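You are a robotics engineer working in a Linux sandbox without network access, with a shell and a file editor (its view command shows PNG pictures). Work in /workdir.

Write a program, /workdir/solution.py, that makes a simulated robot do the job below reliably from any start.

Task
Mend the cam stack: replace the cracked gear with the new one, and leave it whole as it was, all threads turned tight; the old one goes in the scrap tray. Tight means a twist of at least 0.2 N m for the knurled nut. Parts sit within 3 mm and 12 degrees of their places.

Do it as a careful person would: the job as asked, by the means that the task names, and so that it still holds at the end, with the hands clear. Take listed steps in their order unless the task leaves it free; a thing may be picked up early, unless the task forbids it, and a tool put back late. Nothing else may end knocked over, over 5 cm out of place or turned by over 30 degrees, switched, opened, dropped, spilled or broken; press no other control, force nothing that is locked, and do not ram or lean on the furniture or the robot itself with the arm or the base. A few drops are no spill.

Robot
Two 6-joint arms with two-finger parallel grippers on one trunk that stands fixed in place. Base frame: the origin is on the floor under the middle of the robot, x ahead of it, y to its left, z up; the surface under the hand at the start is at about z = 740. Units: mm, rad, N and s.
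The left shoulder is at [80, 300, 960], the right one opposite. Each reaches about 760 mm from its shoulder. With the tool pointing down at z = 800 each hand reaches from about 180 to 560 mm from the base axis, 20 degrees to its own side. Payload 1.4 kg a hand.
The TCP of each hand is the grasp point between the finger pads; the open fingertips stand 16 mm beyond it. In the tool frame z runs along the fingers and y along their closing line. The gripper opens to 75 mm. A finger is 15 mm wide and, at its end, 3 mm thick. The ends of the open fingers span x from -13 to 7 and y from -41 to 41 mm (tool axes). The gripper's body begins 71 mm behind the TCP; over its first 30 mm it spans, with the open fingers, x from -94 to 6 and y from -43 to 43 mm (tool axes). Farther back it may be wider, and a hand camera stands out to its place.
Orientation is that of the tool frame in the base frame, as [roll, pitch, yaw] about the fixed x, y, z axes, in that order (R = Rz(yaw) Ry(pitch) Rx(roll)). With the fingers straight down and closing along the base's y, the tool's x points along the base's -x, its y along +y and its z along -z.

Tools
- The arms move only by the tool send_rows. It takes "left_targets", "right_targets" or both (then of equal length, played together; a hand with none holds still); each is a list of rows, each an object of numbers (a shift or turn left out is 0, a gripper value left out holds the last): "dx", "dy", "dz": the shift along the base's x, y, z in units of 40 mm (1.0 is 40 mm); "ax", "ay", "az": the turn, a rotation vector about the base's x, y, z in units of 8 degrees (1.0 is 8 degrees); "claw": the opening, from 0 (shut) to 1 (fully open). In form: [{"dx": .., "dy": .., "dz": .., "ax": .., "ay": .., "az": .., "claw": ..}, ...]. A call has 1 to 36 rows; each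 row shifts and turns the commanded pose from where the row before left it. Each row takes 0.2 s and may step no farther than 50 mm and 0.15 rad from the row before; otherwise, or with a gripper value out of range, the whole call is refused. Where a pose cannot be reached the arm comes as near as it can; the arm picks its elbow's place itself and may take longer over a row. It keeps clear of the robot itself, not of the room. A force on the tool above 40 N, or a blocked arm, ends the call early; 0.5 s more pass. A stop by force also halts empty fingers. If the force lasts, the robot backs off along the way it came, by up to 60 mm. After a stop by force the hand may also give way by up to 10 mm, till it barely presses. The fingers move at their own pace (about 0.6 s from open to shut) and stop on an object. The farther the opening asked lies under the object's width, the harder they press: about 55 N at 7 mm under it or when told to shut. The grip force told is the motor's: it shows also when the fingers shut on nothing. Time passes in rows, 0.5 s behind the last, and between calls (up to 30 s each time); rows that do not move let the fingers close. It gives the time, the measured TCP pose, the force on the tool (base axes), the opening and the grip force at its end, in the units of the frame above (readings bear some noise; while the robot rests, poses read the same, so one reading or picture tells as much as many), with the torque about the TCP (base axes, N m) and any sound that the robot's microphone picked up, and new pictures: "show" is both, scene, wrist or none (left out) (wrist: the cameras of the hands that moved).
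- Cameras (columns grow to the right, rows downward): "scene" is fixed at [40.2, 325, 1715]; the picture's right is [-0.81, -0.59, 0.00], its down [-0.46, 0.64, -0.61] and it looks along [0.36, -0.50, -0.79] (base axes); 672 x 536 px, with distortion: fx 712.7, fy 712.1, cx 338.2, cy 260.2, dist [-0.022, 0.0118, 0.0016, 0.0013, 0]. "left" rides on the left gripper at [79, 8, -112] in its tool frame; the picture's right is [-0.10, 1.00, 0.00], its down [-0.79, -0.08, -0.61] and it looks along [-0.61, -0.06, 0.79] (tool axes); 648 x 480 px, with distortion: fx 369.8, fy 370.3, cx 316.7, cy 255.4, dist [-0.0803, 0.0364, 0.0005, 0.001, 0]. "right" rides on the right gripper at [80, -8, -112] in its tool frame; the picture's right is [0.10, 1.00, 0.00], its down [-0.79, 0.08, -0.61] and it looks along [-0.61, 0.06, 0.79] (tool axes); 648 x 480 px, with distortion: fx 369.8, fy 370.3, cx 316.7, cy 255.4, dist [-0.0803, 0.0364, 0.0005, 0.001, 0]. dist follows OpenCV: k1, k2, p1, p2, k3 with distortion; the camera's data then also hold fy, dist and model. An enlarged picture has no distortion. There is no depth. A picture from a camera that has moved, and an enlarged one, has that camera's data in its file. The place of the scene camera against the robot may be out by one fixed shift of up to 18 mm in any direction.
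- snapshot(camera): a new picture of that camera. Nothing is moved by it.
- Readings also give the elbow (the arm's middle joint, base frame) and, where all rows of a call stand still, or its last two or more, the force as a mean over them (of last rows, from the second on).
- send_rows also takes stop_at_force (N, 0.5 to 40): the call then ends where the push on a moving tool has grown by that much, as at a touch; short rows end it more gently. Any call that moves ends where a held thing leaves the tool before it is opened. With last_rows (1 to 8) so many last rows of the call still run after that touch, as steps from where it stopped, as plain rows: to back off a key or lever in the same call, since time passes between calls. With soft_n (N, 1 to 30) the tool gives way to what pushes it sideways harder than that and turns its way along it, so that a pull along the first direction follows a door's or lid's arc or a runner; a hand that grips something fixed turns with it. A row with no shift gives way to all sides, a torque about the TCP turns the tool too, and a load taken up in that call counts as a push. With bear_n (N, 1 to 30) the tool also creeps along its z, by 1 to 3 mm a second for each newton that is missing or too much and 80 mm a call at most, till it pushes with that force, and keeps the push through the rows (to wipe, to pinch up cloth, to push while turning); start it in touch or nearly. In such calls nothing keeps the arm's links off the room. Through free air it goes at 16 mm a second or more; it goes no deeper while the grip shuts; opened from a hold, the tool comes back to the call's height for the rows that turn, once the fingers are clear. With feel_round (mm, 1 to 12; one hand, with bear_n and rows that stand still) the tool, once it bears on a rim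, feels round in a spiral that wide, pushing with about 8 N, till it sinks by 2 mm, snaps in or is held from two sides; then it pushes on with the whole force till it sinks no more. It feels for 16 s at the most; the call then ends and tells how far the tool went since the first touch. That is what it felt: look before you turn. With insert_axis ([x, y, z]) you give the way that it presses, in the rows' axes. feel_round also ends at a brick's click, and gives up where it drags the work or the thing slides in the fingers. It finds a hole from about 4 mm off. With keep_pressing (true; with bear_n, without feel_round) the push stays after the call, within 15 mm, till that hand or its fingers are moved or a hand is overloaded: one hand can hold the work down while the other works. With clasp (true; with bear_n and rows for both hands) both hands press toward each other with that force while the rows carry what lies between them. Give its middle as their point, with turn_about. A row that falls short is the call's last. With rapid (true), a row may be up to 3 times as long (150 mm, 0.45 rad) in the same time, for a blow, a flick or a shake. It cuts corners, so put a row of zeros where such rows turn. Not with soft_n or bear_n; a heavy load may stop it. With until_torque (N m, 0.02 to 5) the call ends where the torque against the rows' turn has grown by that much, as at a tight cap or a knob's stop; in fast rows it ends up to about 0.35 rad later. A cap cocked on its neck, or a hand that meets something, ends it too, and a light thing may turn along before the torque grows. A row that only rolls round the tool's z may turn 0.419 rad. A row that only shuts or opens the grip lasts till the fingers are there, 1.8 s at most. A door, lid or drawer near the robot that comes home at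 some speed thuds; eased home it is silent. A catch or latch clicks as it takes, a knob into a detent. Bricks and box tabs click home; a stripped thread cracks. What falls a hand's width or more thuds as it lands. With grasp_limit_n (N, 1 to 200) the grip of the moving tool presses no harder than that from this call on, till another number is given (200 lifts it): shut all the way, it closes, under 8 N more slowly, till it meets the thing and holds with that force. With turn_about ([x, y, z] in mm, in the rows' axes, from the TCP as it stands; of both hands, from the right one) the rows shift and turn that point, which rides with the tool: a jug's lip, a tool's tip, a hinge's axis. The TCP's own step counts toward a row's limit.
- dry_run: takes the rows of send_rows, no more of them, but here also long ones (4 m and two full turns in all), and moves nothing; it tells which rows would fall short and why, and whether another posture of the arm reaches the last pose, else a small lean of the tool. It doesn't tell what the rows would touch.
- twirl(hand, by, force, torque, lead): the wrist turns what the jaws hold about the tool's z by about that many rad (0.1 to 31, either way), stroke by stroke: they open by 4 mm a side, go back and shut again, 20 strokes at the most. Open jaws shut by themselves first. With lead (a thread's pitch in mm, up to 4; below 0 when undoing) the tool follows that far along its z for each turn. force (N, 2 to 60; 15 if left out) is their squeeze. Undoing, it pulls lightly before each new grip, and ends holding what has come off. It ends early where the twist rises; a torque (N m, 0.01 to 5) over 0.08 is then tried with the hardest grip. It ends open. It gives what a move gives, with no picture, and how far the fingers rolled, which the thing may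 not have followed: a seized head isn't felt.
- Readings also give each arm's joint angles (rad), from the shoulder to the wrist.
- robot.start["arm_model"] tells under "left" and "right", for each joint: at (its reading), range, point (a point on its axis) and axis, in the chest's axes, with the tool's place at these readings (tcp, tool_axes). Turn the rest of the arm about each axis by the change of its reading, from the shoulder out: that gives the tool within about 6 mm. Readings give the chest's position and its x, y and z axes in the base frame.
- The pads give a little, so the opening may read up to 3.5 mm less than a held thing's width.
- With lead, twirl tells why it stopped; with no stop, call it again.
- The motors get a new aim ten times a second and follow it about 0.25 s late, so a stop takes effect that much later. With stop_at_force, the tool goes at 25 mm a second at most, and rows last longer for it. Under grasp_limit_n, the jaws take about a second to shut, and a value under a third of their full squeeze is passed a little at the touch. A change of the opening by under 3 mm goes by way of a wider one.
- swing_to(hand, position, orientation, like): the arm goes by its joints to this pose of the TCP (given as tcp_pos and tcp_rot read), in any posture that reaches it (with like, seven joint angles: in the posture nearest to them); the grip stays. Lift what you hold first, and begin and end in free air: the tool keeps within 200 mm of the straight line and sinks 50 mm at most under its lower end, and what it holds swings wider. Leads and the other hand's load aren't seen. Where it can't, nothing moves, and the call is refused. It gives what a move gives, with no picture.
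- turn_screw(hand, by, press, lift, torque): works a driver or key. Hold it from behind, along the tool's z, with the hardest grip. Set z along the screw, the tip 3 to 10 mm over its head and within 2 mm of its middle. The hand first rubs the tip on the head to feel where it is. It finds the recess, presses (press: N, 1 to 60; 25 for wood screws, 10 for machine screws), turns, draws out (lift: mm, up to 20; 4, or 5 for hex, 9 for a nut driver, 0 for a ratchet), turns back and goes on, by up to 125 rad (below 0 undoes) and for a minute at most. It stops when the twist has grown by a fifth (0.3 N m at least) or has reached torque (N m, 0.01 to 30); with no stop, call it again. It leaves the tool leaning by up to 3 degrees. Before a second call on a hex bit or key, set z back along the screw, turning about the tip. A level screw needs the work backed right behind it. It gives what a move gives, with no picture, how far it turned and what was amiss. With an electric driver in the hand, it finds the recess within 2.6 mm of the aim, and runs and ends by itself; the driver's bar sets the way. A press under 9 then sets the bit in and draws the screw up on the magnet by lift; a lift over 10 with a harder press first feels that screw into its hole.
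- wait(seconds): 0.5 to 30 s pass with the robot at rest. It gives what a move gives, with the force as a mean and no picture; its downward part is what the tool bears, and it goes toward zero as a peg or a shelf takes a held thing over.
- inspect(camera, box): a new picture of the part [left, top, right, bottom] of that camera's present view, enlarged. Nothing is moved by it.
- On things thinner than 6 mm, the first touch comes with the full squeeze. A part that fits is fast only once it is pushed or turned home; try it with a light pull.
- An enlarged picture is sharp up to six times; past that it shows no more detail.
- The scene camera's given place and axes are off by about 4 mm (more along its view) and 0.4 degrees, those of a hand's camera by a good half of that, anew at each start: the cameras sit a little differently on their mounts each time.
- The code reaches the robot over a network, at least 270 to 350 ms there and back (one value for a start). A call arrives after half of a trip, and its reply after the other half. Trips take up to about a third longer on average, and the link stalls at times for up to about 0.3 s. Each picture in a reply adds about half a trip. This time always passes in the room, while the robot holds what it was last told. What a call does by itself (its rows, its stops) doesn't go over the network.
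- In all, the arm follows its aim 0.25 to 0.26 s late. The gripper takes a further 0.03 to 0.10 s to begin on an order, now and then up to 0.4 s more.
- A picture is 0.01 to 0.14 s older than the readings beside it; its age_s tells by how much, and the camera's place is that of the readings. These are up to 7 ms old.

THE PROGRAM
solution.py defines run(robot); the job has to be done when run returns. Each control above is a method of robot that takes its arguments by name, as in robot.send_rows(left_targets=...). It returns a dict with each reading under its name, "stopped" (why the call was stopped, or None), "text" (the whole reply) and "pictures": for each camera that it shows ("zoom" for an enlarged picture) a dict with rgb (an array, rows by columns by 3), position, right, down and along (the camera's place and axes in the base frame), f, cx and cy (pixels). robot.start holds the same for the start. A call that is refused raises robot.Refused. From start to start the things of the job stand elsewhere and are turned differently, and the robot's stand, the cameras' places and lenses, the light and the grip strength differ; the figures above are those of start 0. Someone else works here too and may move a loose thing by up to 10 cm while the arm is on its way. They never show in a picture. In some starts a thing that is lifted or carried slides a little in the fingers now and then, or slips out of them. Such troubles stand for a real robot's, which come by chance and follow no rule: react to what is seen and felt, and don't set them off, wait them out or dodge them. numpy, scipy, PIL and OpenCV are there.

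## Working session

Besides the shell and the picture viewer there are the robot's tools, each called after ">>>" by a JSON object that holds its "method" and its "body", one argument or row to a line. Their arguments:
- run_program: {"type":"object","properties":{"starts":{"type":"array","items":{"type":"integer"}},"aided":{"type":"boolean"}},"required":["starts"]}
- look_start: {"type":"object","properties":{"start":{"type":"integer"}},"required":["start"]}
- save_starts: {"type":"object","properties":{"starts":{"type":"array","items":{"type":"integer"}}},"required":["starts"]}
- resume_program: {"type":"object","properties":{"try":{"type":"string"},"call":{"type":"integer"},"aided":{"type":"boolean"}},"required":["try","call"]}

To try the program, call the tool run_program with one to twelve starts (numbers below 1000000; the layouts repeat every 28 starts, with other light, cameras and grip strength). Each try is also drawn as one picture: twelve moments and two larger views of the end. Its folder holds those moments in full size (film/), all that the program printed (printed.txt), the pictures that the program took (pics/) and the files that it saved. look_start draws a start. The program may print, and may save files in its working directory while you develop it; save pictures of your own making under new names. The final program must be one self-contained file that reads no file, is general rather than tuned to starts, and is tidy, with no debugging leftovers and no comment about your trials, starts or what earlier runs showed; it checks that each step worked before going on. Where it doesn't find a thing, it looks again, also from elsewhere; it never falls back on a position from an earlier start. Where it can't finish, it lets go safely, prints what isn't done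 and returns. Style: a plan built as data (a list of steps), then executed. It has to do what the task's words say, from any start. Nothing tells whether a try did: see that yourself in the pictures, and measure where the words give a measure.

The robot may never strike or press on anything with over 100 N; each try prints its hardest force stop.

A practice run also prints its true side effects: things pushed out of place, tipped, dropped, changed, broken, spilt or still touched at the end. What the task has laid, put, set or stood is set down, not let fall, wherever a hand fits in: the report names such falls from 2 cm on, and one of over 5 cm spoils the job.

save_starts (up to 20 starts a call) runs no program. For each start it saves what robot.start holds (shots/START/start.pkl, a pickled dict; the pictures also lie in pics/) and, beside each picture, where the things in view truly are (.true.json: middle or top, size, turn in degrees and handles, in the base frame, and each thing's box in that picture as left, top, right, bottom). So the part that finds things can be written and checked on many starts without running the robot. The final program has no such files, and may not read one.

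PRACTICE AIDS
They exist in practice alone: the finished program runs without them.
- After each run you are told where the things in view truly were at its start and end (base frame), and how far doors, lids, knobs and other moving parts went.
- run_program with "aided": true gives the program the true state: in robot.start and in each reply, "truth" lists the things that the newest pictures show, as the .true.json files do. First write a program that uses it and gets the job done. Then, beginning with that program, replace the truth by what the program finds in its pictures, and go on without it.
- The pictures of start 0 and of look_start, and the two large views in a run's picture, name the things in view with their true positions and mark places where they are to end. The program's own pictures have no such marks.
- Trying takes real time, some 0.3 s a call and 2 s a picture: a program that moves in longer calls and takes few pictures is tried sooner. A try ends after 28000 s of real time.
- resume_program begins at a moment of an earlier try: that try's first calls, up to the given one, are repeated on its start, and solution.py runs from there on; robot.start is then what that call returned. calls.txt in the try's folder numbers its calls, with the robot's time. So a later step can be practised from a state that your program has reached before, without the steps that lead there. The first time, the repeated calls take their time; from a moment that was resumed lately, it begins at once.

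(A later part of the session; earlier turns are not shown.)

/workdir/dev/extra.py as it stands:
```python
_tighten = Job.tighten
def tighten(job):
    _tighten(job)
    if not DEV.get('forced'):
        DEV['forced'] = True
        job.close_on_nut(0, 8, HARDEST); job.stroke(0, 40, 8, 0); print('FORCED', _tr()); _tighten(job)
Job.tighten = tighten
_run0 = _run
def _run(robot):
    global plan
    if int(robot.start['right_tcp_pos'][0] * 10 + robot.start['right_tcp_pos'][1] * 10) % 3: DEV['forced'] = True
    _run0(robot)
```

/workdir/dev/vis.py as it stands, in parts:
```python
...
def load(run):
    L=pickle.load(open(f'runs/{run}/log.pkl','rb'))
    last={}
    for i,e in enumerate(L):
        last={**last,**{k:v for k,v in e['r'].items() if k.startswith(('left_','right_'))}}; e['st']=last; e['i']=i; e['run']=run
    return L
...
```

```bash
cd /workdir && rm -f dev/extra.py.bak; mv dev/extra.py tmp/extra_forced.py; awk '/=== 23/,0' runs/031_start136/out.txt | cut -c1-200 | grep -v "learn\|look" | tail -120
```

```text
  630 t1026 send n13 claw 41 {'rapid': True} -> tip [  0.4  -2.2 866.5] h 139.6 lean 8.2 lead [-0.3  1.8  1. ] gap 41.1 F [2. 0. 1.] Mz -0.03 
     knurled nut climb spot 0.79 n 331 share 0.84 [  0.1   0.1 872.1] [-0.6 -0.7  4.1] d [0.1 0.1 0. ] TRUE off [ 0.2 -0.  -1.4] yaw 72 tilt 0
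  632 t1028 send n2   -> tip [ -1.   -0.7 864.1] h 139.9 lean 8.1 lead [1.5 2.9 1.2] gap 41.1 F [2. 1. 0.] Mz 0.02 
  633 t1030 send n3 claw 0 {'grasp_limit_n': 200} -> tip [ -0.1   0.3 864. ] h 139.9 lean 8.3 lead [-0.4  0.7 -0.3] gap 24.3 F [ 1.  1. -0.] Mz 0.02 
  634 t1031 send n2   -> tip [ -0.1   0.1 864. ] h 134.6 lean 8.4 lead [-0.3  0.8 -0.1] gap 24.3 F [-3. -0. -0.] Mz 0.02 
  635 t1032 send n2   -> tip [ -0.1  -0.3 863.9] h 128.8 lean 8.3 lead [-0.1  1.   0. ] gap 24.4 F [-2.  0. -0.] Mz 0.02 
  636 t1034 send n2   -> tip [ -0.   -0.3 863.9] h 122.4 lean 8.2 lead [-0.1  0.9  0. ] gap 24.4 F [ 0. -1.  0.] Mz 0.03 
  637 t1035 send n2   -> tip [  0.1  -0.  863.9] h 116.9 lean 8.4 lead [-0.4  1.1  0. ] gap 24.3 F [-1. -0.  1.] Mz 0.06 
  638 t1036 send n2   -> tip [  0.1   0.2 863.9] h 110.6 lean 8.4 lead [-0.2  0.7  0. ] gap 24.3 F [-0. -1. -0.] Mz -0.01 
  639 t1037 send n2   -> tip [  0.3   0.3 863.8] h 104.7 lean 8.3 lead [-0.4  0.8  0.1] gap 24.3 F [ 0. -1. -1.] Mz 0.07 
  640 t1038 send n2   -> tip [  0.4   0.6 863.8] h 98.8 lean 8.3 lead [-0.4  0.7  0.1] gap 24.3 F [ 0. -2. -1.] Mz 0.05 
  641 t1040 send n2   -> tip [  0.5   0.4 863.6] h 92.6 lean 8.2 lead [-1.2  2.1  0.2] gap 24.3 F [-5. -4. -0.] Mz 0.03 
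  642 t1041 send n2   -> tip [ -0.2   1.4 863.6] h 87.0 lean 8.3 lead [-0.2  1.2  0.2] gap 24.3 F [-2. -2. -0.] Mz 0.02 
  643 t1042 send n2   -> tip [  0.    1.2 863.6] h 81.2 lean 8.3 lead [-0.3  1.5  0.2] gap 24.3 F [-1. -1. -0.] Mz 0.02 
  644 t1043 send n2   -> tip [  0.1   1.3 863.6] h 74.9 lean 7.9 lead [-0.1  1.4  0.2] gap 24.3 F [-2. -0.  0.] Mz -0.02 
  645 t1044 send n2   -> tip [  0.4   1.4 863.9] h 68.7 lean 8.0 lead [-0.1  1.2 -0.2] gap 24.3 F [ 5.  2. -2.] Mz 0.01 
  646 t1046 send n2   -> tip [  0.3   1.4 863.5] h 63.1 lean 8.0 lead [0.2 1.2 0.2] gap 24.3 F [2. 1. 0.] Mz 0.02 
  647 t1047 send n2   -> tip [  0.4   1.4 863.5] h 57.1 lean 8.2 lead [0.4 1.2 0.2] gap 24.3 F [ 1.  1. -0.] Mz 0.00 
  648 t1048 send n2   -> tip [  1.    0.9 863.6] h 50.9 lean 8.1 lead [0.1 1.6 0.1] gap 24.3 F [2. 1. 1.] Mz 0.03 
  649 t1049 send n2   -> tip [  1.    0.9 863.5] h 44.9 lean 8.2 lead [0.3 1.5 0.2] gap 24.3 F [-1. -1.  0.] Mz 0.04 
  650 t1050 send n2   -> tip [  1.1   0.7 863.5] h 38.8 lean 8.1 lead [0.5 1.6 0.2] gap 24.3 F [-0. -1.  2.] Mz 0.00 
  651 t1052 send n2   -> tip [  1.4   0.4 863.7] h 33.1 lean 8.2 lead [ 0.4  1.6 -0.1] gap 24.3 F [2. 1. 0.] Mz 0.03 
  652 t1053 send n2   -> tip [  1.5   0.4 863.6] h 26.9 lean 8.2 lead [0.5 1.5 0. ] gap 24.3 F [3. 1. 1.] Mz 0.04 
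  653 t1054 send n2   -> tip [  1.6   0.3 863.6] h 20.8 lean 8.2 lead [0.6 1.4 0. ] gap 24.3 F [2. 2. 0.] Mz 0.03 
  654 t1056 send n2   -> tip [  1.6   0.2 863.5] h 14.9 lean 8.2 lead [0.8 1.2 0.1] gap 24.3 F [ 1. -1. -0.] Mz 0.04 
  655 t1057 send n2   -> tip [  1.3   0.5 863.2] h 8.8 lean 8.2 lead [1.2 0.6 0.3] gap 24.3 F [1. 0. 0.] Mz 0.03 
  656 t1058 send n2   -> tip [  1.7  -0.  863.4] h 2.9 lean 8.0 lead [0.9 1.  0.2] gap 24.3 F [2. 1. 2.] Mz 0.05 
  657 t1059 send n2   -> tip [  1.5  -0.1 863.4] h -3.0 lean 8.0 lead [1.2 0.7 0.1] gap 24.3 F [1. 0. 0.] Mz 0.04 
  658 t1060 send n2   -> tip [  1.5  -0.3 863.4] h -9.1 lean 7.8 lead [1.1 0.7 0. ] gap 24.3 F [ 1.  1. -0.] Mz 0.00 
  659 t1062 send n2   -> tip [  1.5  -0.5 863.2] h -15.1 lean 8.2 lead [1.3 0.5 0.1] gap 24.4 F [1. 0. 0.] Mz 0.03 
  660 t1063 send n2   -> tip [  1.5  -0.  863.3] h -21.1 lean 8.2 lead [ 1.3 -0.2 -0. ] gap 24.4 F [1. 1. 0.] Mz 0.05 
  661 t1064 send n2   -> tip [  1.6  -0.8 863. ] h -27.0 lean 8.1 lead [1.1 0.3 0.3] gap 24.4 F [2. 2. 0.] Mz 0.04 
  662 t1065 send n2   -> tip [  1.7  -0.9 863. ] h -33.2 lean 8.1 lead [1.  0.2 0.2] gap 24.4 F [ 0.  0. -0.] Mz 0.03 
  663 t1066 send n2   -> tip [  1.6  -0.9 862.9] h -39.0 lean 8.1 lead [ 1.  -0.1  0.3] gap 24.4 F [ 1.  1. -0.] Mz 0.01 
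  664 t1068 send n2   -> tip [  1.4  -0.8 863.4] h -45.4 lean 8.3 lead [ 1.1 -0.5 -0.1] gap 24.4 F [7. 4. 1.] Mz 0.04 
  665 t1069 send n2   -> tip [  1.4  -1.2 863. ] h -51.4 lean 8.4 lead [ 1.  -0.3  0.2] gap 24.4 F [2. 1. 1.] Mz 0.05 
  666 t1070 send n2   -> tip [  1.3  -1.3 863.1] h -57.2 lean 8.3 lead [ 0.9 -0.4  0.1] gap 24.4 F [3. 3. 0.] Mz 0.03 
  667 t1071 send n2   -> tip [  0.6  -1.5 862.9] h -63.5 lean 8.3 lead [ 1.4 -0.5  0.2] gap 24.4 F [-4. -0.  1.] Mz 0.05 
  668 t1073 send n2   -> tip [  1.1  -1.4 863.1] h -69.4 lean 8.2 lead [ 0.6 -0.7 -0. ] gap 24.4 F [1. 1. 0.] Mz 0.05 
  669 t1074 send n2   -> tip [  0.8  -1.5 863.2] h -75.2 lean 8.1 lead [ 0.7 -0.9 -0.1] gap 24.4 F [2. 1. 0.] Mz 0.02 
  670 t1078 send n13 claw 41 {'rapid': True} -> tip [ -0.3  -4.1 866.6] h 139.4 lean 8.1 lead [1.1 2.3 0.9] gap 41.5 F [-0. -0. -1.] Mz 0.01 
     knurled nut climb spot 0.78 n 284 share 0.86 [  0.1   0.1 871.4] [-0.6 -0.6  5.8] d [ 0.1  0.1 -0. ] TRUE off [ 0.2 -0.  -2.1] yaw -72 tilt 0
  672 t1079 send n2   -> tip [  0.6   1.1 865.4] h 140.2 lean 7.9 lead [ 1.2  2.1 -0.2] gap 41.5 F [2. 1. 1.] Mz 0.01 
  673 t1081 send n3 claw 0 {'grasp_limit_n': 200} -> tip [ -0.    0.4 865.7] h 140.2 lean 7.9 lead [ 1.   1.8 -1.3] gap 24.5 F [1. 0. 1.] Mz 0.00 
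  674 t1082 send n2   -> tip [ -0.1   0.2 865.6] h 134.4 lean 7.8 lead [ 1.5  1.5 -1.2] gap 24.5 F [ 0.  1. -1.] Mz 0.05 
  675 t1083 send n2   -> tip [  0.3   0.2 865.5] h 128.8 lean 7.9 lead [ 1.3  1.5 -1. ] gap 24.5 F [2. 1. 1.] Mz 0.05 
  676 t1084 send n2   -> tip [  0.4   0.4 865.7] h 122.4 lean 8.0 lead [ 1.4  0.9 -1.2] gap 24.5 F [0. 1. 0.] Mz 0.04 
  677 t1086 send n2   -> tip [  0.8   0.5 865.8] h 116.7 lean 8.0 lead [ 0.8  1.2 -1.3] gap 24.5 F [2. 1. 0.] Mz 0.08 
  678 t1087 send n2   -> tip [  0.7   0.3 865.6] h 111.0 lean 8.0 lead [ 1.   1.3 -1.1] gap 24.5 F [ 1.  1. -0.] Mz 0.06 
  679 t1088 send n2   -> tip [  0.8   0.5 865.5] h 104.7 lean 8.0 lead [ 1.  1. -1.] gap 24.5 F [2. 2. 1.] Mz 0.02 
  680 t1090 send n2   -> tip [  0.5   1.1 865.6] h 99.1 lean 7.9 lead [ 1.6 -0.2 -1.2] gap 24.5 F [2. 2. 0.] Mz 0.04 
  681 t1091 send n2   -> tip [  0.4   1.1 865.4] h 93.2 lean 8.0 lead [ 0.9  1.2 -1. ] gap 24.5 F [2. 1. 1.] Mz 0.02 
  682 t1092 send n2   -> tip [  0.1   1.6 865.3] h 87.2 lean 8.0 lead [ 1.3  0.6 -0.9] gap 24.5 F [-1. -1.  0.] Mz 0.05 
  683 t1093 send n2   -> tip [  0.8   0.9 865.2] h 81.2 lean 8.1 lead [ 0.9  1.2 -0.8] gap 24.5 F [-2. -1.  0.] Mz 0.05 
  684 t1094 send n2   -> tip [  0.6   1.3 865.1] h 75.0 lean 8.0 lead [ 1.2  0.5 -0.8] gap 24.5 F [-2. -2. -0.] Mz 0.07 
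  685 t1096 send n2   -> tip [  0.9   0.8 865. ] h 68.9 lean 7.9 lead [ 1.2  0.9 -0.7] gap 24.5 F [-4. -3.  0.] Mz 0.03 
  686 t1097 send n2   -> tip [  1.1   0.8 865.3] h 63.1 lean 8.1 lead [ 1.2  0.7 -1. ] gap 24.5 F [2. 1. 0.] Mz 0.03 
  687 t1098 send n2   -> tip [  1.2   0.8 865.5] h 57.0 lean 8.1 lead [ 1.1  0.5 -1.2] gap 24.5 F [4. 1. 1.] Mz 0.06 
  688 t1099 send n2   -> tip [  1.1   0.8 865.2] h 51.3 lean 8.1 lead [ 1.4  0.2 -0.9] gap 24.5 F [ 1. -0. -0.] Mz 0.02 
  689 t1100 send n2   -> tip [  1.3   0.8 865.5] h 45.0 lean 8.0 lead [ 1.3 -0.1 -1.3] gap 24.5 F [6. 2. 1.] Mz 0.04 
  690 t1102 send n2   -> tip [  1.4   0.6 865.1] h 39.2 lean 8.2 lead [ 1.2 -0.1 -0.9] gap 24.5 F [ 3.  2. -0.] Mz 0.04 
  691 t1103 send n2   -> tip [  1.5   0.3 864.9] h 33.3 lean 8.3 lead [ 1.2 -0.1 -0.8] gap 24.5 F [ 1. -1.  1.] Mz 0.00 
  692 t1104 send n2   -> tip [  1.7   0.1 865. ] h 26.9 lean 8.3 lead [ 1.  -0.2 -0.9] gap 24.5 F [2. 2. 0.] Mz 0.04 
  693 t1105 send n2   -> tip [  1.9   0.2 865.3] h 20.9 lean 8.3 lead [ 0.9 -0.5 -1.1] gap 24.5 F [4. 2. 2.] Mz 0.06 
  694 t1106 send n2   -> tip [  1.5   0.1 864.9] h 15.0 lean 8.2 lead [ 1.1 -0.6 -0.8] gap 24.5 F [1. 1. 0.] Mz 0.06 
  695 t1108 send n2   -> tip [  1.4  -0.1 864.8] h 9.4 lean 8.2 lead [ 1.1 -0.7 -0.8] gap 24.5 F [-1. -1.  0.] Mz 0.03 
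  696 t1109 send n2   -> tip [  1.6   0.  865.1] h 3.1 lean 8.3 lead [ 0.9 -1.1 -1.2] gap 24.5 F [4. 2. 1.] Mz 0.05 
  697 t1110 send n2   -> tip [  1.6  -0.4 864.7] h -3.0 lean 8.3 lead [ 0.7 -0.9 -0.8] gap 24.5 F [2. 2. 1.] Mz 0.06 
  698 t1111 send n2   -> tip [  1.6  -0.5 864.7] h -7.4 lean 8.1 lead [ 0.5 -0.9 -0.8] gap 24.4 F [-1. -1.  1.] Mz 0.29 
  699 t1113 send n2   -> tip [  1.7  -0.7 864.7] h -7.7 lean 8.1 lead [ 0.3 -0.7 -0.8] gap 24.4 F [-1. -1.  1.] Mz 0.52 
  700 t1114 send n1   -> tip [  1.7  -0.8 864.7] h -7.9 lean 8.1 lead [ 0.3 -0.7 -0.8] gap 24.4 F [-0. -1.  1.] Mz 0.49 
  701 t1115 send n2 claw 41  -> tip [  0.4   0.  863.7] h -10.6 lean 7.8 lead [ 1.6 -1.5  0.2] gap 41.5 F [2. 1. 0.] Mz 0.02 
TIGHT -160 -78 -90 -90 -90 -90 -90 -90 -90 xyz 0,0,865 0,0,854 0,-1,845 0,-1,835
  702 t1118 send n13 claw 41 {'rapid': True} -> tip [  0.1  -4.3 870.1] h -0.7 lean 8.3 lead [ 0.7  2.9 -2.6] gap 41.5 F [0. 0. 0.] Mz -0.01 
     knurled nut climb spot 0.64 n 255 share 0.80 [  0.   -0.2 871.8] [0.1 0.  1.5] d [ 0.  -0.2  0.5] TRUE off [ 0.  -0.2 -0.7] yaw 72 tilt 0
  704 t1120 send n3   -> tip [  0.1  -1.9 864.9] h -0.4 lean 8.0 lead [ 0.4  3.8 -6.1] gap 41.5 F [-4. -2. -1.] Mz -0.04 
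  705 t1121 send n2   -> tip [ -1.4   0.7 862.2] h 0.3 lean 7.7 lead [ 1.3  2.2 -3.8] gap 41.5 F [-2. -2. -1.] Mz 0.01 
  706 t1123 send n3   -> tip [ -0.7   1.1 864.8] h 0.3 lean 7.7 lead [3.  1.4 1.1] gap 41.5 F [-4. -3. -1.] Mz -0.01 
  707 t1124 send n3 claw 0 {'grasp_limit_n': 200} -> tip [ -0.8  -0.6 864.2] h 0.3 lean 7.7 lead [ 0.8  2.9 -0.5] gap 24.1 F [ 1.  1. -1.] Mz 0.05 
  708 t1127 send n7   -> tip [  3.7   1.7 864.2] h 35.1 lean 9.3 lead [-3.1 -2.2 -0.2] gap 24.2 F [-2.  2.  1.] Mz -0.63 
     S -159 -78 -90 -90 -90 -90 -90 -90 -90 xyz 0,0,865 0,0,854 0,-1,845 0,-1,835
FORCED -159 -78 -90 -90 -90 -90 -90 -90 -90 xyz 0,0,865 0,0,854 0,-1,845 0,-1,835
  709 t1130 send n13 claw 41 {'rapid': True} -> tip [ -2.1   0.2 866.5] h 139.4 lean 8.4 lead [1.5 0.7 0.9] gap 41.1 F [ 1.  1. -1.] Mz 0.00 
     knurled nut climb spot 0.73 n 296 share 0.89 [  0.   0. 871.] [-0.3 -0.8  3.6] d [ 0.   0.  -0.9] TRUE off [ 0.1 -0.  -1.5] yaw 72 tilt 0
  711 t1132 send n2   -> tip [  0.1   0.8 865.9] h 140.3 lean 7.9 lead [ 2.7  0.6 -0.2] gap 41.1 F [2. 0. 0.] Mz -0.02 
  712 t1134 send n3 claw 0 {'grasp_limit_n': 200} -> tip [ -0.5   1.2 865. ] h 140.2 lean 8.0 lead [ 1.8  0.1 -0.2] gap 24.2 F [ 1.  0. -0.] Mz 0.02 
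  713 t1135 send n2   -> tip [  0.    0.7 865.5] h 137.7 lean 8.1 lead [ 0.8  1.2 -0.6] gap 24.3 F [ 2.  0. -1.] Mz 0.62 
  714 t1136 send n1   -> tip [ -0.5   0.9 864.8] h 137.4 lean 8.1 lead [ 1.8  0.3 -0. ] gap 24.3 F [-1. -2.  0.] Mz 0.48 
!!!!! OUT OF REACH time: 1137.6
left_tcp_pos: [299.4, 340.3, 1030.9]
left_tcp_rot: [3.137, 0.0, 3.135]
left_ft_force: [0.0, 0.8, 0.1]
left_mean force: [0.15, -0.12, -0.06]
left_torque: [-0.01, -0.01, -0.01]
left_finger_gap: 74.9
left_grip_force: 0.1
left_joint angles: [-0.136, 0.07, 0.0, 1.55, 1.52, 1.576, -0.145]
lef
  715 t1138 send n2 claw 41  -> tip [ -0.4   1.  864.9] h 137.6 lean 8.1 lead [0. 0. 0.] gap 41.3 F [ 0.  0. -0.] Mz -0.01 right hand out of reach, approached as far as the arm can
tighten the nut: right hand out of reach, approached as far as the arm can
  716 t1139 send n2 claw 68  -> tip [ -0.4   1.  864.9] h 137.6 lean 8.1 lead [0. 0. 0.] gap 68.0 F [ 0. -0.  0.] Mz -0.01 
  717 t1143 send n13 claw 41 {'rapid': True} -> tip [ -0.9   0.4 869.8] h 139.5 lean 8.1 lead [ 0.5  0.  -2.4] gap 41.5 F [ 1. -0.  1.] Mz -0.01 
     knurled nut climb spot 0.77 n 297 share 0.89 [  0.    0.  870.5] [-0.2 -0.7  3.1] d [ 0.   0.  -0.5] TRUE off [ 0.1 -0.  -2. ] yaw 72 tilt 0
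  719 t1144 send n2   -> tip [ -0.2   0.5 863. ] h 140.1 lean 7.9 lead [ 0.8 -0.4 -1.4] gap 41.5 F [1. 1. 1.] Mz 0.02 
  720 t1146 send n3 claw 0 {'grasp_limit_n': 200} -> tip [ -0.4   0.5 863. ] h 140.1 lean 8.0 lead [ 0.5  0.1 -0.4] gap 24.1 F [-1.  1. -0.] Mz -0.02 
  721 t1147 send n2   -> tip [ -0.6   0.8 862.9] h 137.4 lean 8.1 lead [ 0.8 -0.3 -0.3] gap 24.1 F [-1. -1.  0.] Mz 0.48 
  722 t1148 send n1   -> tip [ -0.6   0.8 862.9] h 137.2 lean 8.1 lead [ 0.8 -0.3 -0.3] gap 24.1 F [-2. -2. -0.] Mz 0.44 
  723 t1150 send n2 claw 41  -> tip [ -1.4  -0.4 863.2] h 134.6 lean 8.1 lead [ 1.7  0.6 -0.5] gap 41.7 F [-1. -1.  0.] Mz 0.01 
TIGHT -159 -78 -90 -90 -90 -90 -90 -90 -90 xyz 0,0,865 0,0,854 0,-1,845 0,-1,835
=== 24 check the stack  call 723 t 1150 wall 1851
  724 t1156 send n25   -> tip [ -2.8  -0.1 888.3] h -34.8 lean 9.9 lead [ 2.5  0.2 -2.3] gap 41.7 F [-1. -1. -1.] Mz 0.02 
  725 t1157 send n2 claw 63  -> tip [ -2.5  -0.4 888.3] h -34.9 lean 9.7 lead [ 2.2  0.5 -2.3] gap 62.2 F [-2. -0.  0.] Mz 0.01 
  726 t1158 send n2   -> tip [  0.4   0.9 869.4] h -35.0 lean 10.0 lead [ 0.3 -1.  -6. ] gap 62.2 F [1. 1. 0.] Mz -0.01 
CHECK False -0.0 -159 -78 -90 -90 -90 -90 -90 -90 -90 xyz 0,0,865 0,0,854 0,-1,845 0,-1,835
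=== -1 clear the hand  call 727 t 1158 wall 1857
  728 t1161 send n7   -> tip [-147.6  -63.1  932.1] h -0.8 lean 10.0 lead [-1.6  1.5 -2.3] gap 62.2 F [2. 0. 0.] Mz -0.04 
  729 t1163 send n2 claw 75  -> tip [-148.   -63.4  932.2] h -0.9 lean 10.0 lead [-1.2  1.8 -2.4] gap 75.3 F [ 1. -0. -1.] Mz -0.02 
  730 t1164 send n2   -> tip [-150.4  -60.8  929.4] h -0.1 lean 9.9 lead [-0.9  2.7 -1.9] gap 75.3 F [ 1. -1.  0.] Mz -0.01 
The cam stack is mended.
END t 1164 wall 1861
```

```bash
cd /workdir && awk '/=== 19/,/=== 21/' runs/031_start112/out.txt | cut -c1-200 | grep -v "learn\|look" | tail -90; grep -a "TIGHT\|CHECK\| S " runs/031_start112/out.txt
```

```text
=== 19 fit cam 5  call 406 t 703 wall 987
  407 t706 send n6   -> tip [  -5.8 -108.2  888.2] h -34.7 lean 10.1 lead [ 6.1  2.4 -1.9] gap 62.5 F [1. 0. 0.] Mz -0.05 
  408 t708 send n6   -> tip [   1.6 -106.2  781.6] h -35.0 lean 10.2 lead [ 3.2  0.4 -4. ] gap 62.5 F [0. 0. 1.] Mz 0.01 
     black cam rest spot 0.80 n 331 share 0.85 [   0.7 -107.4  749.9] [-0.1 -0.2  1.6] d [-0.   0.1 -0. ] TRUE off [-0.3  0.5 -0.1] yaw 1 tilt 0
  410 t711 send n6   -> tip [   0.9 -107.1  744.9] h -35.0 lean 10.3 lead [ 2.6 -0.8 -4.8] gap 62.5 F [ 0.  1. -0.] Mz -0.05 
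  411 t713 send n3 claw 0 {'grasp_limit_n': 35} -> tip [  -1.8 -107.1  743.6] h -35.0 lean 10.2 lead [ 5.  -0.7  0.4] gap 43.2 F [-3. -1.  1.] Mz 0.08 
     black cam rest spot 0.73 n 196 share 0.69 [  -0.6 -108.2  749.9] [-0.4  0.1  1.1] d [-1.3 -0.7 -0. ] TRUE off [ 0.4  0.8 -0.1] yaw 0 tilt 1
  413 t717 send n9   -> tip [ -2.9  -0.8 886.2] h -36.0 lean 9.8 lead [ 2.3  1.4 -0. ] gap 43.2 F [-2. -0. -0.] Mz 0.00 
  414 t718 send n2   -> tip [ -1.3   1.3 886.3] h -36.3 lean 10.1 lead [ 2.6  1.  -0.5] gap 43.2 F [-2. -2. -0.] Mz 0.04 
     black cam held spot 0.67 n 213 share 0.73 [ -0.2   0.3 892. ] [-0.7  0.4 -0.2] d [ 0.1 -0.1 -0.3] TRUE off [-0.2  0.3 -1. ] yaw -0 tilt 1
     green cam thr spot 0.75 n 183 share 0.73 [ -0.3   0.1 829.9] [ 0.1  0.  -0. ] d [-0.3  0.1 -0.1] TRUE off [-0.3  0.1 -0.1] yaw -0 tilt 0
  416 t720 send n2   -> tip [ -2.2   1.2 880.8] h -36.3 lean 10.0 lead [3.1 1.3 3.2] gap 43.2 F [ 0. -0. -1.] Mz -0.01 
  417 t721 send n2   -> tip [ -1.4   2.5 881.6] h -36.2 lean 9.9 lead [3.4 0.3 2.8] gap 43.2 F [ 1.  0. -0.] Mz -0.01 
  418 t723 send n2   -> tip [ -1.    1.  882.2] h -35.9 lean 10.0 lead [3.4 0.4 1.6] gap 43.2 F [2. 1. 1.] Mz -0.04 
  419 t724 send n2   -> tip [  0.4   1.  881.5] h -36.4 lean 10.3 lead [2.1 0.9 1.2] gap 43.2 F [2. 1. 1.] Mz 0.03 
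     black cam held spot 0.64 n 215 share 0.74 [  1.4  -0.2 887.6] [ 0.2 -0.4 -0.2] d [ 0.1 -0.1 -0.1] TRUE off [ 0.4 -0.2 -0.4] yaw -0 tilt 0
     green cam thr spot 0.75 n 207 share 0.81 [ -0.2  -0.  830. ] [ 0.  -0.1  0.2] d [-0.2 -0.  -0. ] TRUE off [-0.2 -0.  -0. ] yaw 0 tilt 0
  421 t726 send n2   -> tip [ -2.3   1.  881.2] h -36.3 lean 9.9 lead [ 3.5  0.7 -2.5] gap 43.2 F [-1. -0.  0.] Mz 0.02 
  422 t727 send n2   -> tip [ -0.9   1.3 881. ] h -36.3 lean 10.0 lead [ 3.5  0.2 -1.9] gap 43.2 F [ 1. -0. -0.] Mz -0.02 
     black cam held spot 0.67 n 222 share 0.74 [  0.4   0.1 886.5] [ 0.1  0.1 -0.1] d [ 0.1 -0.1 -0.1] TRUE off [ 0.3  0.1 -0.5] yaw -0 tilt 1
     green cam thr spot 0.76 n 183 share 0.76 [ -0.3   0.1 829.9] [ 0.  -0.   0.1] d [-0.3  0.1 -0.1] TRUE off [-0.3  0.1 -0.1] yaw 0 tilt 0
  424 t730 send n4   -> tip [ -1.2   0.5 869.5] h -36.3 lean 10.2 lead [ 2.8 -0.1 -1.8] gap 43.2 F [ 1. -0. -0.] Mz 0.00 
  425 t731 send n3   -> tip [ -1.4   0.9 871.7] h -36.1 lean 10.2 lead [4.3 1.2 3. ] gap 43.2 F [-0. -0. -1.] Mz -0.01 
  426 t733 send n6   -> tip [ -1.3   1.9 857.7] h -35.9 lean 9.9 lead [ 2.5  0.8 -3.9] gap 43.2 F [-0. -0. -0.] Mz 0.01 
  427 t735 send n4   -> tip [ -2.4   1.5 846.1] h -36.2 lean 10.0 lead [ 4.  -0.2 -3.8] gap 42.6 F [ 0. -0.  1.] Mz 0.00 
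  428 t737 send n3   -> tip [ -2.6   1.9 833.7] h -36.2 lean 9.8 lead [ 5.5 -1.3 -3.7] gap 42.6 F [-3. -1.  1.] Mz 0.03 
  429 t738 send n2 claw 63  -> tip [ -2.6   1.8 833.9] h -36.3 lean 9.7 lead [ 5.4 -0.9 -3.9] gap 62.8 F [ 1. -1.  1.] Mz 0.03 
  430 t740 send n4   -> tip [  1.3   1.8 847.6] h -36.4 lean 10.4 lead [ 3.7 -0.2  2.6] gap 62.8 F [ 0.  0. -0.] Mz 0.05 
     black cam climb spot 0.75 n 179 share 0.69 [  0.    0.  839.8] [ 0.1  0.1 -6.7] d [ 0.   0.  -0.2] TRUE off [ 0.   0.  -0.2] yaw 0 tilt 0
=== 20 fit cam 6  call 431 t 740 wall 1044
  432 t743 send n7   -> tip [-123.3  -89.5  886.5] h -34.7 lean 9.7 lead [ 3.6 -2.2 -0.3] gap 62.8 F [2. 0. 0.] Mz -0.01 
  433 t745 send n6   -> tip [-119.3  -94.2  785. ] h -34.9 lean 10.3 lead [ 1.7 -1.2 -3.5] gap 62.8 F [0. 0. 0.] Mz -0.01 
     orange cam rest spot 0.81 n 298 share 0.78 [-119.5  -92.7  750. ] [-0.1 -0.   1.4] d [-0.1 -0.1 -0. ] TRUE off [-0.5  1.3 -0. ] yaw 0 tilt 0
  435 t748 send n7   -> tip [-120.4  -94.6  744.1] h -35.2 lean 9.9 lead [ 2.2  0.8 -2.9] gap 62.8 F [1. 0. 0.] Mz -0.02 
  436 t750 send n2   -> tip [-119.4  -93.6  744.1] h -35.3 lean 10.0 lead [ 4.   1.3 -1.3] gap 62.8 F [-2. -1.  0.] Mz -0.01 
  437 t752 send n3 claw 0 {'grasp_limit_n': 35} -> tip [-120.5  -93.4  744.2] h -35.3 lean 9.7 lead [ 3.1  0.7 -0.2] gap 45.1 F [ 0.  0. -0.] Mz 0.00 
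     orange cam rest spot 0.61 n 272 share 0.81 [-121.1  -94.3  749.9] [-0.  -0.2  1.1] d [-1.5 -1.6 -0.1] TRUE off [-0.1  0.7 -0.1] yaw 0 tilt 0
  439 t755 send n9   -> tip [ -1.   -1.9 886.3] h -36.4 lean 9.7 lead [2.3 2.4 0. ] gap 45.1 F [-5. -2. -2.] Mz 0.05 
  440 t756 send n2   -> tip [  0.9   1.4 886.7] h -36.3 lean 9.6 lead [ 2.2  1.8 -0.4] gap 45.1 F [-2. -1. -0.] Mz 0.02 
     orange cam held spot 0.65 n 306 share 0.87 [  0.2   0.7 891.9] [0.6 0.1 0.1] d [ 0.1 -0.  -0.3] TRUE off [ 0.2  0.8 -0.1] yaw 0 tilt 0
     black cam thr spot 0.64 n 122 share 0.54 [ -1.8   1.  839.3] [ 0.1 -0.1 -7.6] d [-1.8  1.  -0.7] TRUE off [-1.8  1.  -0.7] yaw -1 tilt 0
  442 t759 send n3   -> tip [  0.1   2.3 881.8] h -36.2 lean 9.8 lead [ 2.1 -0.2 -2. ] gap 45.1 F [-4. -3. -0.] Mz 0.03 
  443 t760 send n2   -> tip [  1.3   1.6 881.8] h -36.2 lean 10.1 lead [ 2.1 -0.8  2.8] gap 45.1 F [ 2.  1. -0.] Mz -0.01 
  444 t761 send n2   -> tip [ -0.5   0.9 881.9] h -36.2 lean 9.9 lead [ 3.3 -0.4  2.3] gap 45.1 F [ 2.  1. -0.] Mz 0.00 
  445 t763 send n2   -> tip [  1.2   1.7 881.5] h -36.3 lean 10.1 lead [ 4.  -1.4 -0.9] gap 45.1 F [ 2.  1. -0.] Mz 0.03 
     orange cam held spot 0.65 n 290 share 0.84 [  0.3   0.7 886.7] [ 0.2  0.1 -0. ] d [ 0.1 -0.  -0.1] TRUE off [-0.7  0.7 -0.3] yaw -0 tilt 0
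     black cam thr spot 0.59 n 125 share 0.58 [ -1.8   1.3 839.3] [ 0.  -0.2 -7. ] d [-1.8  1.3 -0.7] TRUE off [-1.8  1.3 -0.7] yaw 0 tilt 0
  447 t765 send n2   -> tip [  0.7   0.4 880.9] h -36.3 lean 10.3 lead [ 2.7 -1.   3.1] gap 45.1 F [1. 1. 0.] Mz -0.02 
  448 t766 send n2   -> tip [  0.7   0.6 881.7] h -36.3 lean 10.3 lead [ 2.9 -0.4  3.2] gap 45.1 F [-0.  0. -2.] Mz -0.04 
     orange cam held spot 0.66 n 296 share 0.85 [  0.   -0.2 886.8] [-0.1 -0.   0. ] d [ 0.1 -0.  -0.1] TRUE off [ 0.   0.8 -0.2] yaw 0 tilt 0
     black cam thr spot 0.61 n 116 share 0.53 [ -1.6   1.1 839.3] [ 0.2 -0.  -6.8] d [-1.6  1.1 -0.7] TRUE off [-1.6  1.1 -0.7] yaw 0 tilt 0
  450 t768 send n4   -> tip [  2.2   0.9 874.4] h -36.4 lean 10.5 lead [ 1.1 -0.9 -4.4] gap 45.1 F [0. 1. 0.] Mz -0.01 
  451 t770 send n2   -> tip [  0.4   0.7 870.9] h -36.3 lean 10.1 lead [ 1.3 -0.5 -3.4] gap 45.1 F [ 0. -0. -0.] Mz 0.00 
  452 t771 send n4   -> tip [ -0.5   0.2 857.8] h -36.3 lean 10.1 lead [ 2.6 -0.5 -4.7] gap 45.1 F [-2. -0.  0.] Mz 0.00 
  453 t773 send n2   -> tip [  1.    0.9 855.9] h -36.4 lean 10.2 lead [ 2.4 -0.5 -3.7] gap 45.1 F [0. 0. 1.] Mz 0.03 
  454 t774 send n3   -> tip [  1.4   1.2 847.3] h -36.3 lean 10.1 lead [ 1.7 -0.8 -3.9] gap 45.1 F [-0.  0.  1.] Mz 0.01 
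  455 t776 send n2   -> tip [  0.6   0.8 844.5] h -36.3 lean 10.1 lead [ 1.9 -0.8 -4.4] gap 45.1 F [1. 0. 2.] Mz 0.02 
  456 t777 send n2 claw 63  -> tip [  0.4   0.9 843. ] h -36.3 lean 10.0 lead [ 2.1 -0.8 -2.9] gap 62.4 F [-2.  0. -0.] Mz 0.00 
  457 t779 send n4   -> tip [  0.3   0.6 854.9] h -36.3 lean 10.1 lead [4.  0.  5.1] gap 62.4 F [ 0. -1. -0.] Mz 0.02 
     orange cam climb spot 0.75 n 290 share 0.86 [  0.   -0.  849.6] [0.3 0.2 0.2] d [ 0.  -0.  -0.4] TRUE off [-0.   1.  -0.4] yaw 0 tilt 0
=== 21 fit the pressure plate  call 458 t 779 wall 1093
     S 133 -81 -82 -82 -82 -89 -89 -89 -89 xyz 0,0,865 0,0,854 0,-1,845 0,0,835
     S -2 -81 -82 -82 -82 -89 -89 -89 -89 xyz 0,0,866 0,0,854 0,-1,845 0,0,835
     S -138 -81 -82 -82 -82 -89 -89 -89 -89 xyz 0,0,867 0,0,854 0,-1,845 0,0,835
     S 86 -81 -82 -82 -82 -89 -89 -89 -89 xyz 0,0,868 0,0,854 0,-1,845 0,0,835
     S -50 -81 -82 -82 -82 -89 -89 -89 -89 xyz 0,0,869 0,0,854 0,-1,845 0,0,835
     S 174 -81 -82 -82 -82 -89 -89 -89 -89 xyz 0,0,869 0,0,854 0,-1,845 0,0,835
     S 38 -81 -82 -82 -82 -89 -89 -89 -89 xyz 0,0,870 0,0,854 0,-1,845 0,0,835
     S -98 -81 -82 -82 -82 -89 -89 -89 -89 xyz 0,0,871 0,0,854 0,-1,845 0,0,835
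     S 126 -81 -82 -82 -82 -89 -89 -89 -89 xyz 0,0,872 0,0,854 0,-1,845 0,0,835
     S -8 -81 -82 -82 -82 -89 -89 -89 -89 xyz 0,0,872 0,0,854 0,-1,845 0,0,835
     S -31 -81 -90 -97 -90 -91 -91 -90 -89 xyz 0,0,871 0,0,854 0,-1,845 0,0,835
     S 115 -81 -90 -97 -90 -91 -91 -90 -89 xyz 0,0,871 0,0,854 0,-1,845 0,0,835
     S -99 -81 -90 -97 -90 -91 -91 -90 -89 xyz 0,0,870 0,0,854 0,-1,845 0,0,835
     S 48 -81 -90 -97 -90 -91 -91 -90 -89 xyz 0,0,869 0,0,854 0,-1,845 0,0,835
     S -165 -81 -90 -97 -90 -91 -91 -90 -89 xyz 0,0,869 0,0,854 0,-1,845 0,0,835
     S -19 -81 -90 -97 -90 -91 -91 -90 -89 xyz 0,0,868 0,0,854 0,-1,845 0,0,835
     S 126 -81 -90 -97 -90 -91 -91 -90 -89 xyz 0,0,867 0,0,854 0,-1,845 0,0,835
TIGHT -103 -81 -90 -97 -90 -91 -91 -90 -89 xyz 0,0,865 0,0,854 0,-1,845 0,0,835
CHECK False 0.2 -103 -81 -90 -97 -90 -91 -91 -90 -89 xyz 0,0,865 0,0,854 0,-1,845 0,0,835
```

```bash
cd /workdir && for s in 117 119 136 138; do grep -a -B2 "FORCED" runs/031_start$s/out.txt | cut -c1-170 | head -1; done; for d in runs/031_start*; do echo $d; grep -a -B4 "^TIGHT" $d/out.txt | head -4 | awk '{print $NF}' | tr '\n' ' '; python3 - <<EOF
import pickle
L=pickle.load(open('$d/log.pkl','rb'))
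print(max(x['r'].get('right_grip_force',0) for x in L))
EOF
done; awk 'length>120{print FILENAME": "FNR": "length}' src/*.py
```

```text
  663 t1068 send n7   -> tip [  0.4  -0.2 864.7] h 35.9 lean 7.8 lead [ 0.4 -1.9 -0.1] gap 24.3 F [5. 5. 1.] Mz -0.57 
  639 t1053 send n7   -> tip [  5.4   2.4 863.4] h 34.8 lean 10.0 lead [-4.7 -2.4  0.3] gap 24.4 F [-2.  0.  1.] Mz -0.61 
  708 t1127 send n7   -> tip [  3.7   1.7 864.2] h 35.1 lean 9.3 lead [-3.1 -2.2 -0.2] gap 24.2 F [-2.  2.  1.] Mz -0.63 
  625 t1029 send n7   -> tip [  3.5   1.8 865.6] h 36.1 lean 8.6 lead [-1.9 -4.5 -0.2] gap 24.2 F [1. 2. 0.] Mz -0.51 
runs/031_start112
0.38 0.52 0.50 0.04 55.6
runs/031_start113
0.11 0.50 0.43 0.04 57.7
runs/031_start115
0.03 0.43 0.43 -0.01 58.0
runs/031_start117
0.36 0.57 0.50 0.00 58.7
runs/031_start119
0.02 0.71 0.52 0.05 58.7
runs/031_start121
0.04 0.69 0.51 0.02 58.7
runs/031_start124
0.38 0.48 0.45 0.03 53.8
runs/031_start126
0.05 0.45 0.42 0.03 50.9
runs/031_start129
0.09 0.55 0.47 0.07 51.7
runs/031_start133
0.22 0.45 0.42 0.06 55.0
runs/031_start136
0.29 0.52 0.49 0.02 56.6
runs/031_start138
0.36 0.54 0.49 -0.01 53.7
src/e_job.py: 313: 123
src/e_job.py: 500: 125
src/e_job.py: 514: 132
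src/e_job.py: 544: 129
src/e_job.py: 567: 131
```

```bash
cd /workdir && for d in runs/02[5-9]_start* runs/030*; do echo $d $(grep -a "^TIGHT" $d/out.txt | tail -1 | cut -c1-80) $(tail -1 $d/state.txt | cut -d' ' -f1,2) ; done | head -70
```

```text
runs/025_start100 TIGHT -113 -77 -90 -90 -90 -90 -91 -90 -90 xyz 0,0,865 0,0,854 0,-1,845 0,0,835 25 564
runs/025_start102 TIGHT -103 -82 -90 -90 -90 -90 -90 -90 -90 xyz 0,0,865 0,0,854 1,-1,845 0,0,835 25 569
runs/025_start103 TIGHT 21 172 -96 -96 -92 -92 -91 -91 -92 xyz 0,0,864 0,0,854 0,-1,845 0,0,835 25 698
runs/025_start107 TIGHT 71 135 -108 -102 -93 -92 -92 -92 -91 xyz 0,0,864 0,0,853 0,-2,845 0,0,835 25 640
runs/025_start84 TIGHT -105 -72 -90 -90 -89 -89 -90 -90 -90 xyz 0,0,865 0,0,854 0,0,845 0,1,835 25 551
runs/025_start87 TIGHT -110 -81 -90 -90 -90 -90 -90 -90 -90 xyz 0,0,865 0,0,854 1,-1,845 0,0,835 25 569
runs/025_start89 TIGHT 4 -75 -90 -90 -90 -90 -90 -90 -91 xyz 0,0,865 0,0,854 0,-1,845 0,0,835 25 609
runs/025_start90 TIGHT -77 -80 -90 -90 -90 -90 -90 -90 -90 xyz 0,0,865 0,0,854 0,-1,845 0,0,835 25 971
runs/025_start94 TIGHT 85 -132 -96 -96 -91 -91 -91 -91 -92 xyz 0,0,864 0,0,854 0,-1,845 0,0,835 25 655
runs/025_start95 TIGHT -64 -74 -90 -90 -90 -90 -89 -90 -90 xyz 0,0,865 0,0,854 0,-1,845 0,0,835 25 550
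runs/025_start98 TIGHT -67 -77 -91 -90 -90 -90 -90 -90 -90 xyz 0,0,865 0,0,854 0,-1,845 0,0,835 25 545
runs/025_start99 TIGHT 115 -81 -90 -90 -90 -90 -90 -90 -90 xyz 0,0,865 0,0,854 0,-1,845 0,0,835 25 622
runs/026_start0
runs/026_start1
runs/026_start2
runs/026_start3
runs/026_start4
runs/026_start5
runs/027_start0
runs/027_start1
runs/027_start2 TIGHT 55 -136 -105 -105 -105 -95 -94 -93 -91 xyz 0,0,864 0,0,853 0,-1,845 0,-1,8
runs/027_start3 TIGHT 74 -142 -109 -101 -101 -90 -89 -89 -89 xyz 0,0,864 0,0,853 0,-2,845 0,0,83
runs/027_start4 TIGHT 62 -135 -105 -105 -105 -95 -94 -92 -91 xyz 0,0,864 0,0,853 0,-1,845 0,-1,8
runs/027_start5 TIGHT 43 -134 -105 -105 -105 -94 -93 -92 -91 xyz 0,0,864 0,0,853 0,-1,845 0,-1,8
runs/028_start84 TIGHT -103 -72 -90 -90 -89 -89 -90 -90 -90 xyz 0,0,865 0,0,854 0,0,845 0,1,835 23 0
runs/029_start84 23 0
runs/030_start0 TIGHT -95 -79 -90 -82 -82 -89 -89 -89 -89 xyz 0,0,865 0,0,854 0,-1,845 0,0,835
runs/030_start1 TIGHT -100 -83 -90 -83 -83 -89 -89 -89 -89 xyz 0,0,865 0,0,854 0,-1,845 0,0,835
runs/030_start2 TIGHT -99 -82 -82 -82 -82 -89 -89 -89 -89 xyz 0,0,865 0,0,854 0,-1,845 0,0,835
runs/030_start3 TIGHT -107 -72 -90 -82 -82 -89 -89 -89 -89 xyz 0,0,865 0,0,854 1,-1,845 0,0,835
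runs/030_start4 TIGHT -108 -80 -81 -81 -81 -87 -87 -87 -87 xyz 0,0,865 0,0,854 0,-1,845 0,0,835
runs/030_start5 TIGHT 11 -89 -90 -90 -90 -89 -89 -89 -89 xyz 0,0,865 0,0,854 0,-1,845 0,0,835
runs/030_start6 TIGHT -115 -83 -89 -89 -89 -89 -89 -89 -89 xyz 0,0,865 0,0,854 0,-1,845 0,0,835
runs/030_start7 TIGHT -104 -13 -90 -81 -81 -89 -89 -89 -89 xyz 0,0,865 0,0,854 1,-1,845 0,0,835tail: cannot open 'runs/026_start0/state.txt' for reading: No such file or directory
tail: cannot open 'runs/026_start1/state.txt' for reading: No such file or directory
tail: cannot open 'runs/026_start2/state.txt' for reading: No such file or directory
tail: cannot open 'runs/026_start3/state.txt' for reading: No such file or directory
tail: cannot open 'runs/026_start4/state.txt' for reading: No such file or directory
tail: cannot open 'runs/026_start5/state.txt' for reading: No such file or directory
tail: cannot open 'runs/027_start0/state.txt' for reading: No such file or directory
tail: cannot open 'runs/027_start1/state.txt' for reading: No such file or directory
tail: cannot open 'runs/027_start2/state.txt' for reading: No such file or directory
tail: cannot open 'runs/027_start3/state.txt' for reading: No such file or directory
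tail: cannot open 'runs/027_start4/state.txt' for reading: No such file or directory
tail: cannot open 'runs/027_start5/state.txt' for reading: No such file or directory
tail: cannot open 'runs/030_start0/state.txt' for reading: No such file or directory
tail: cannot open 'runs/030_start1/state.txt' for reading: No such file or directory
tail: cannot open 'runs/030_start2/state.txt' for reading: No such file or directory
tail: cannot open 'runs/030_start3/state.txt' for reading: No such file or directory
tail: cannot open 'runs/030_start4/state.txt' for reading: No such file or directory
tail: cannot open 'runs/030_start5/state.txt' for reading: No such file or directory
tail: cannot open 'runs/030_start6/state.txt' for reading: No such file or directory
tail: cannot open 'runs/030_start7/state.txt' for reading: No such file or directory
```

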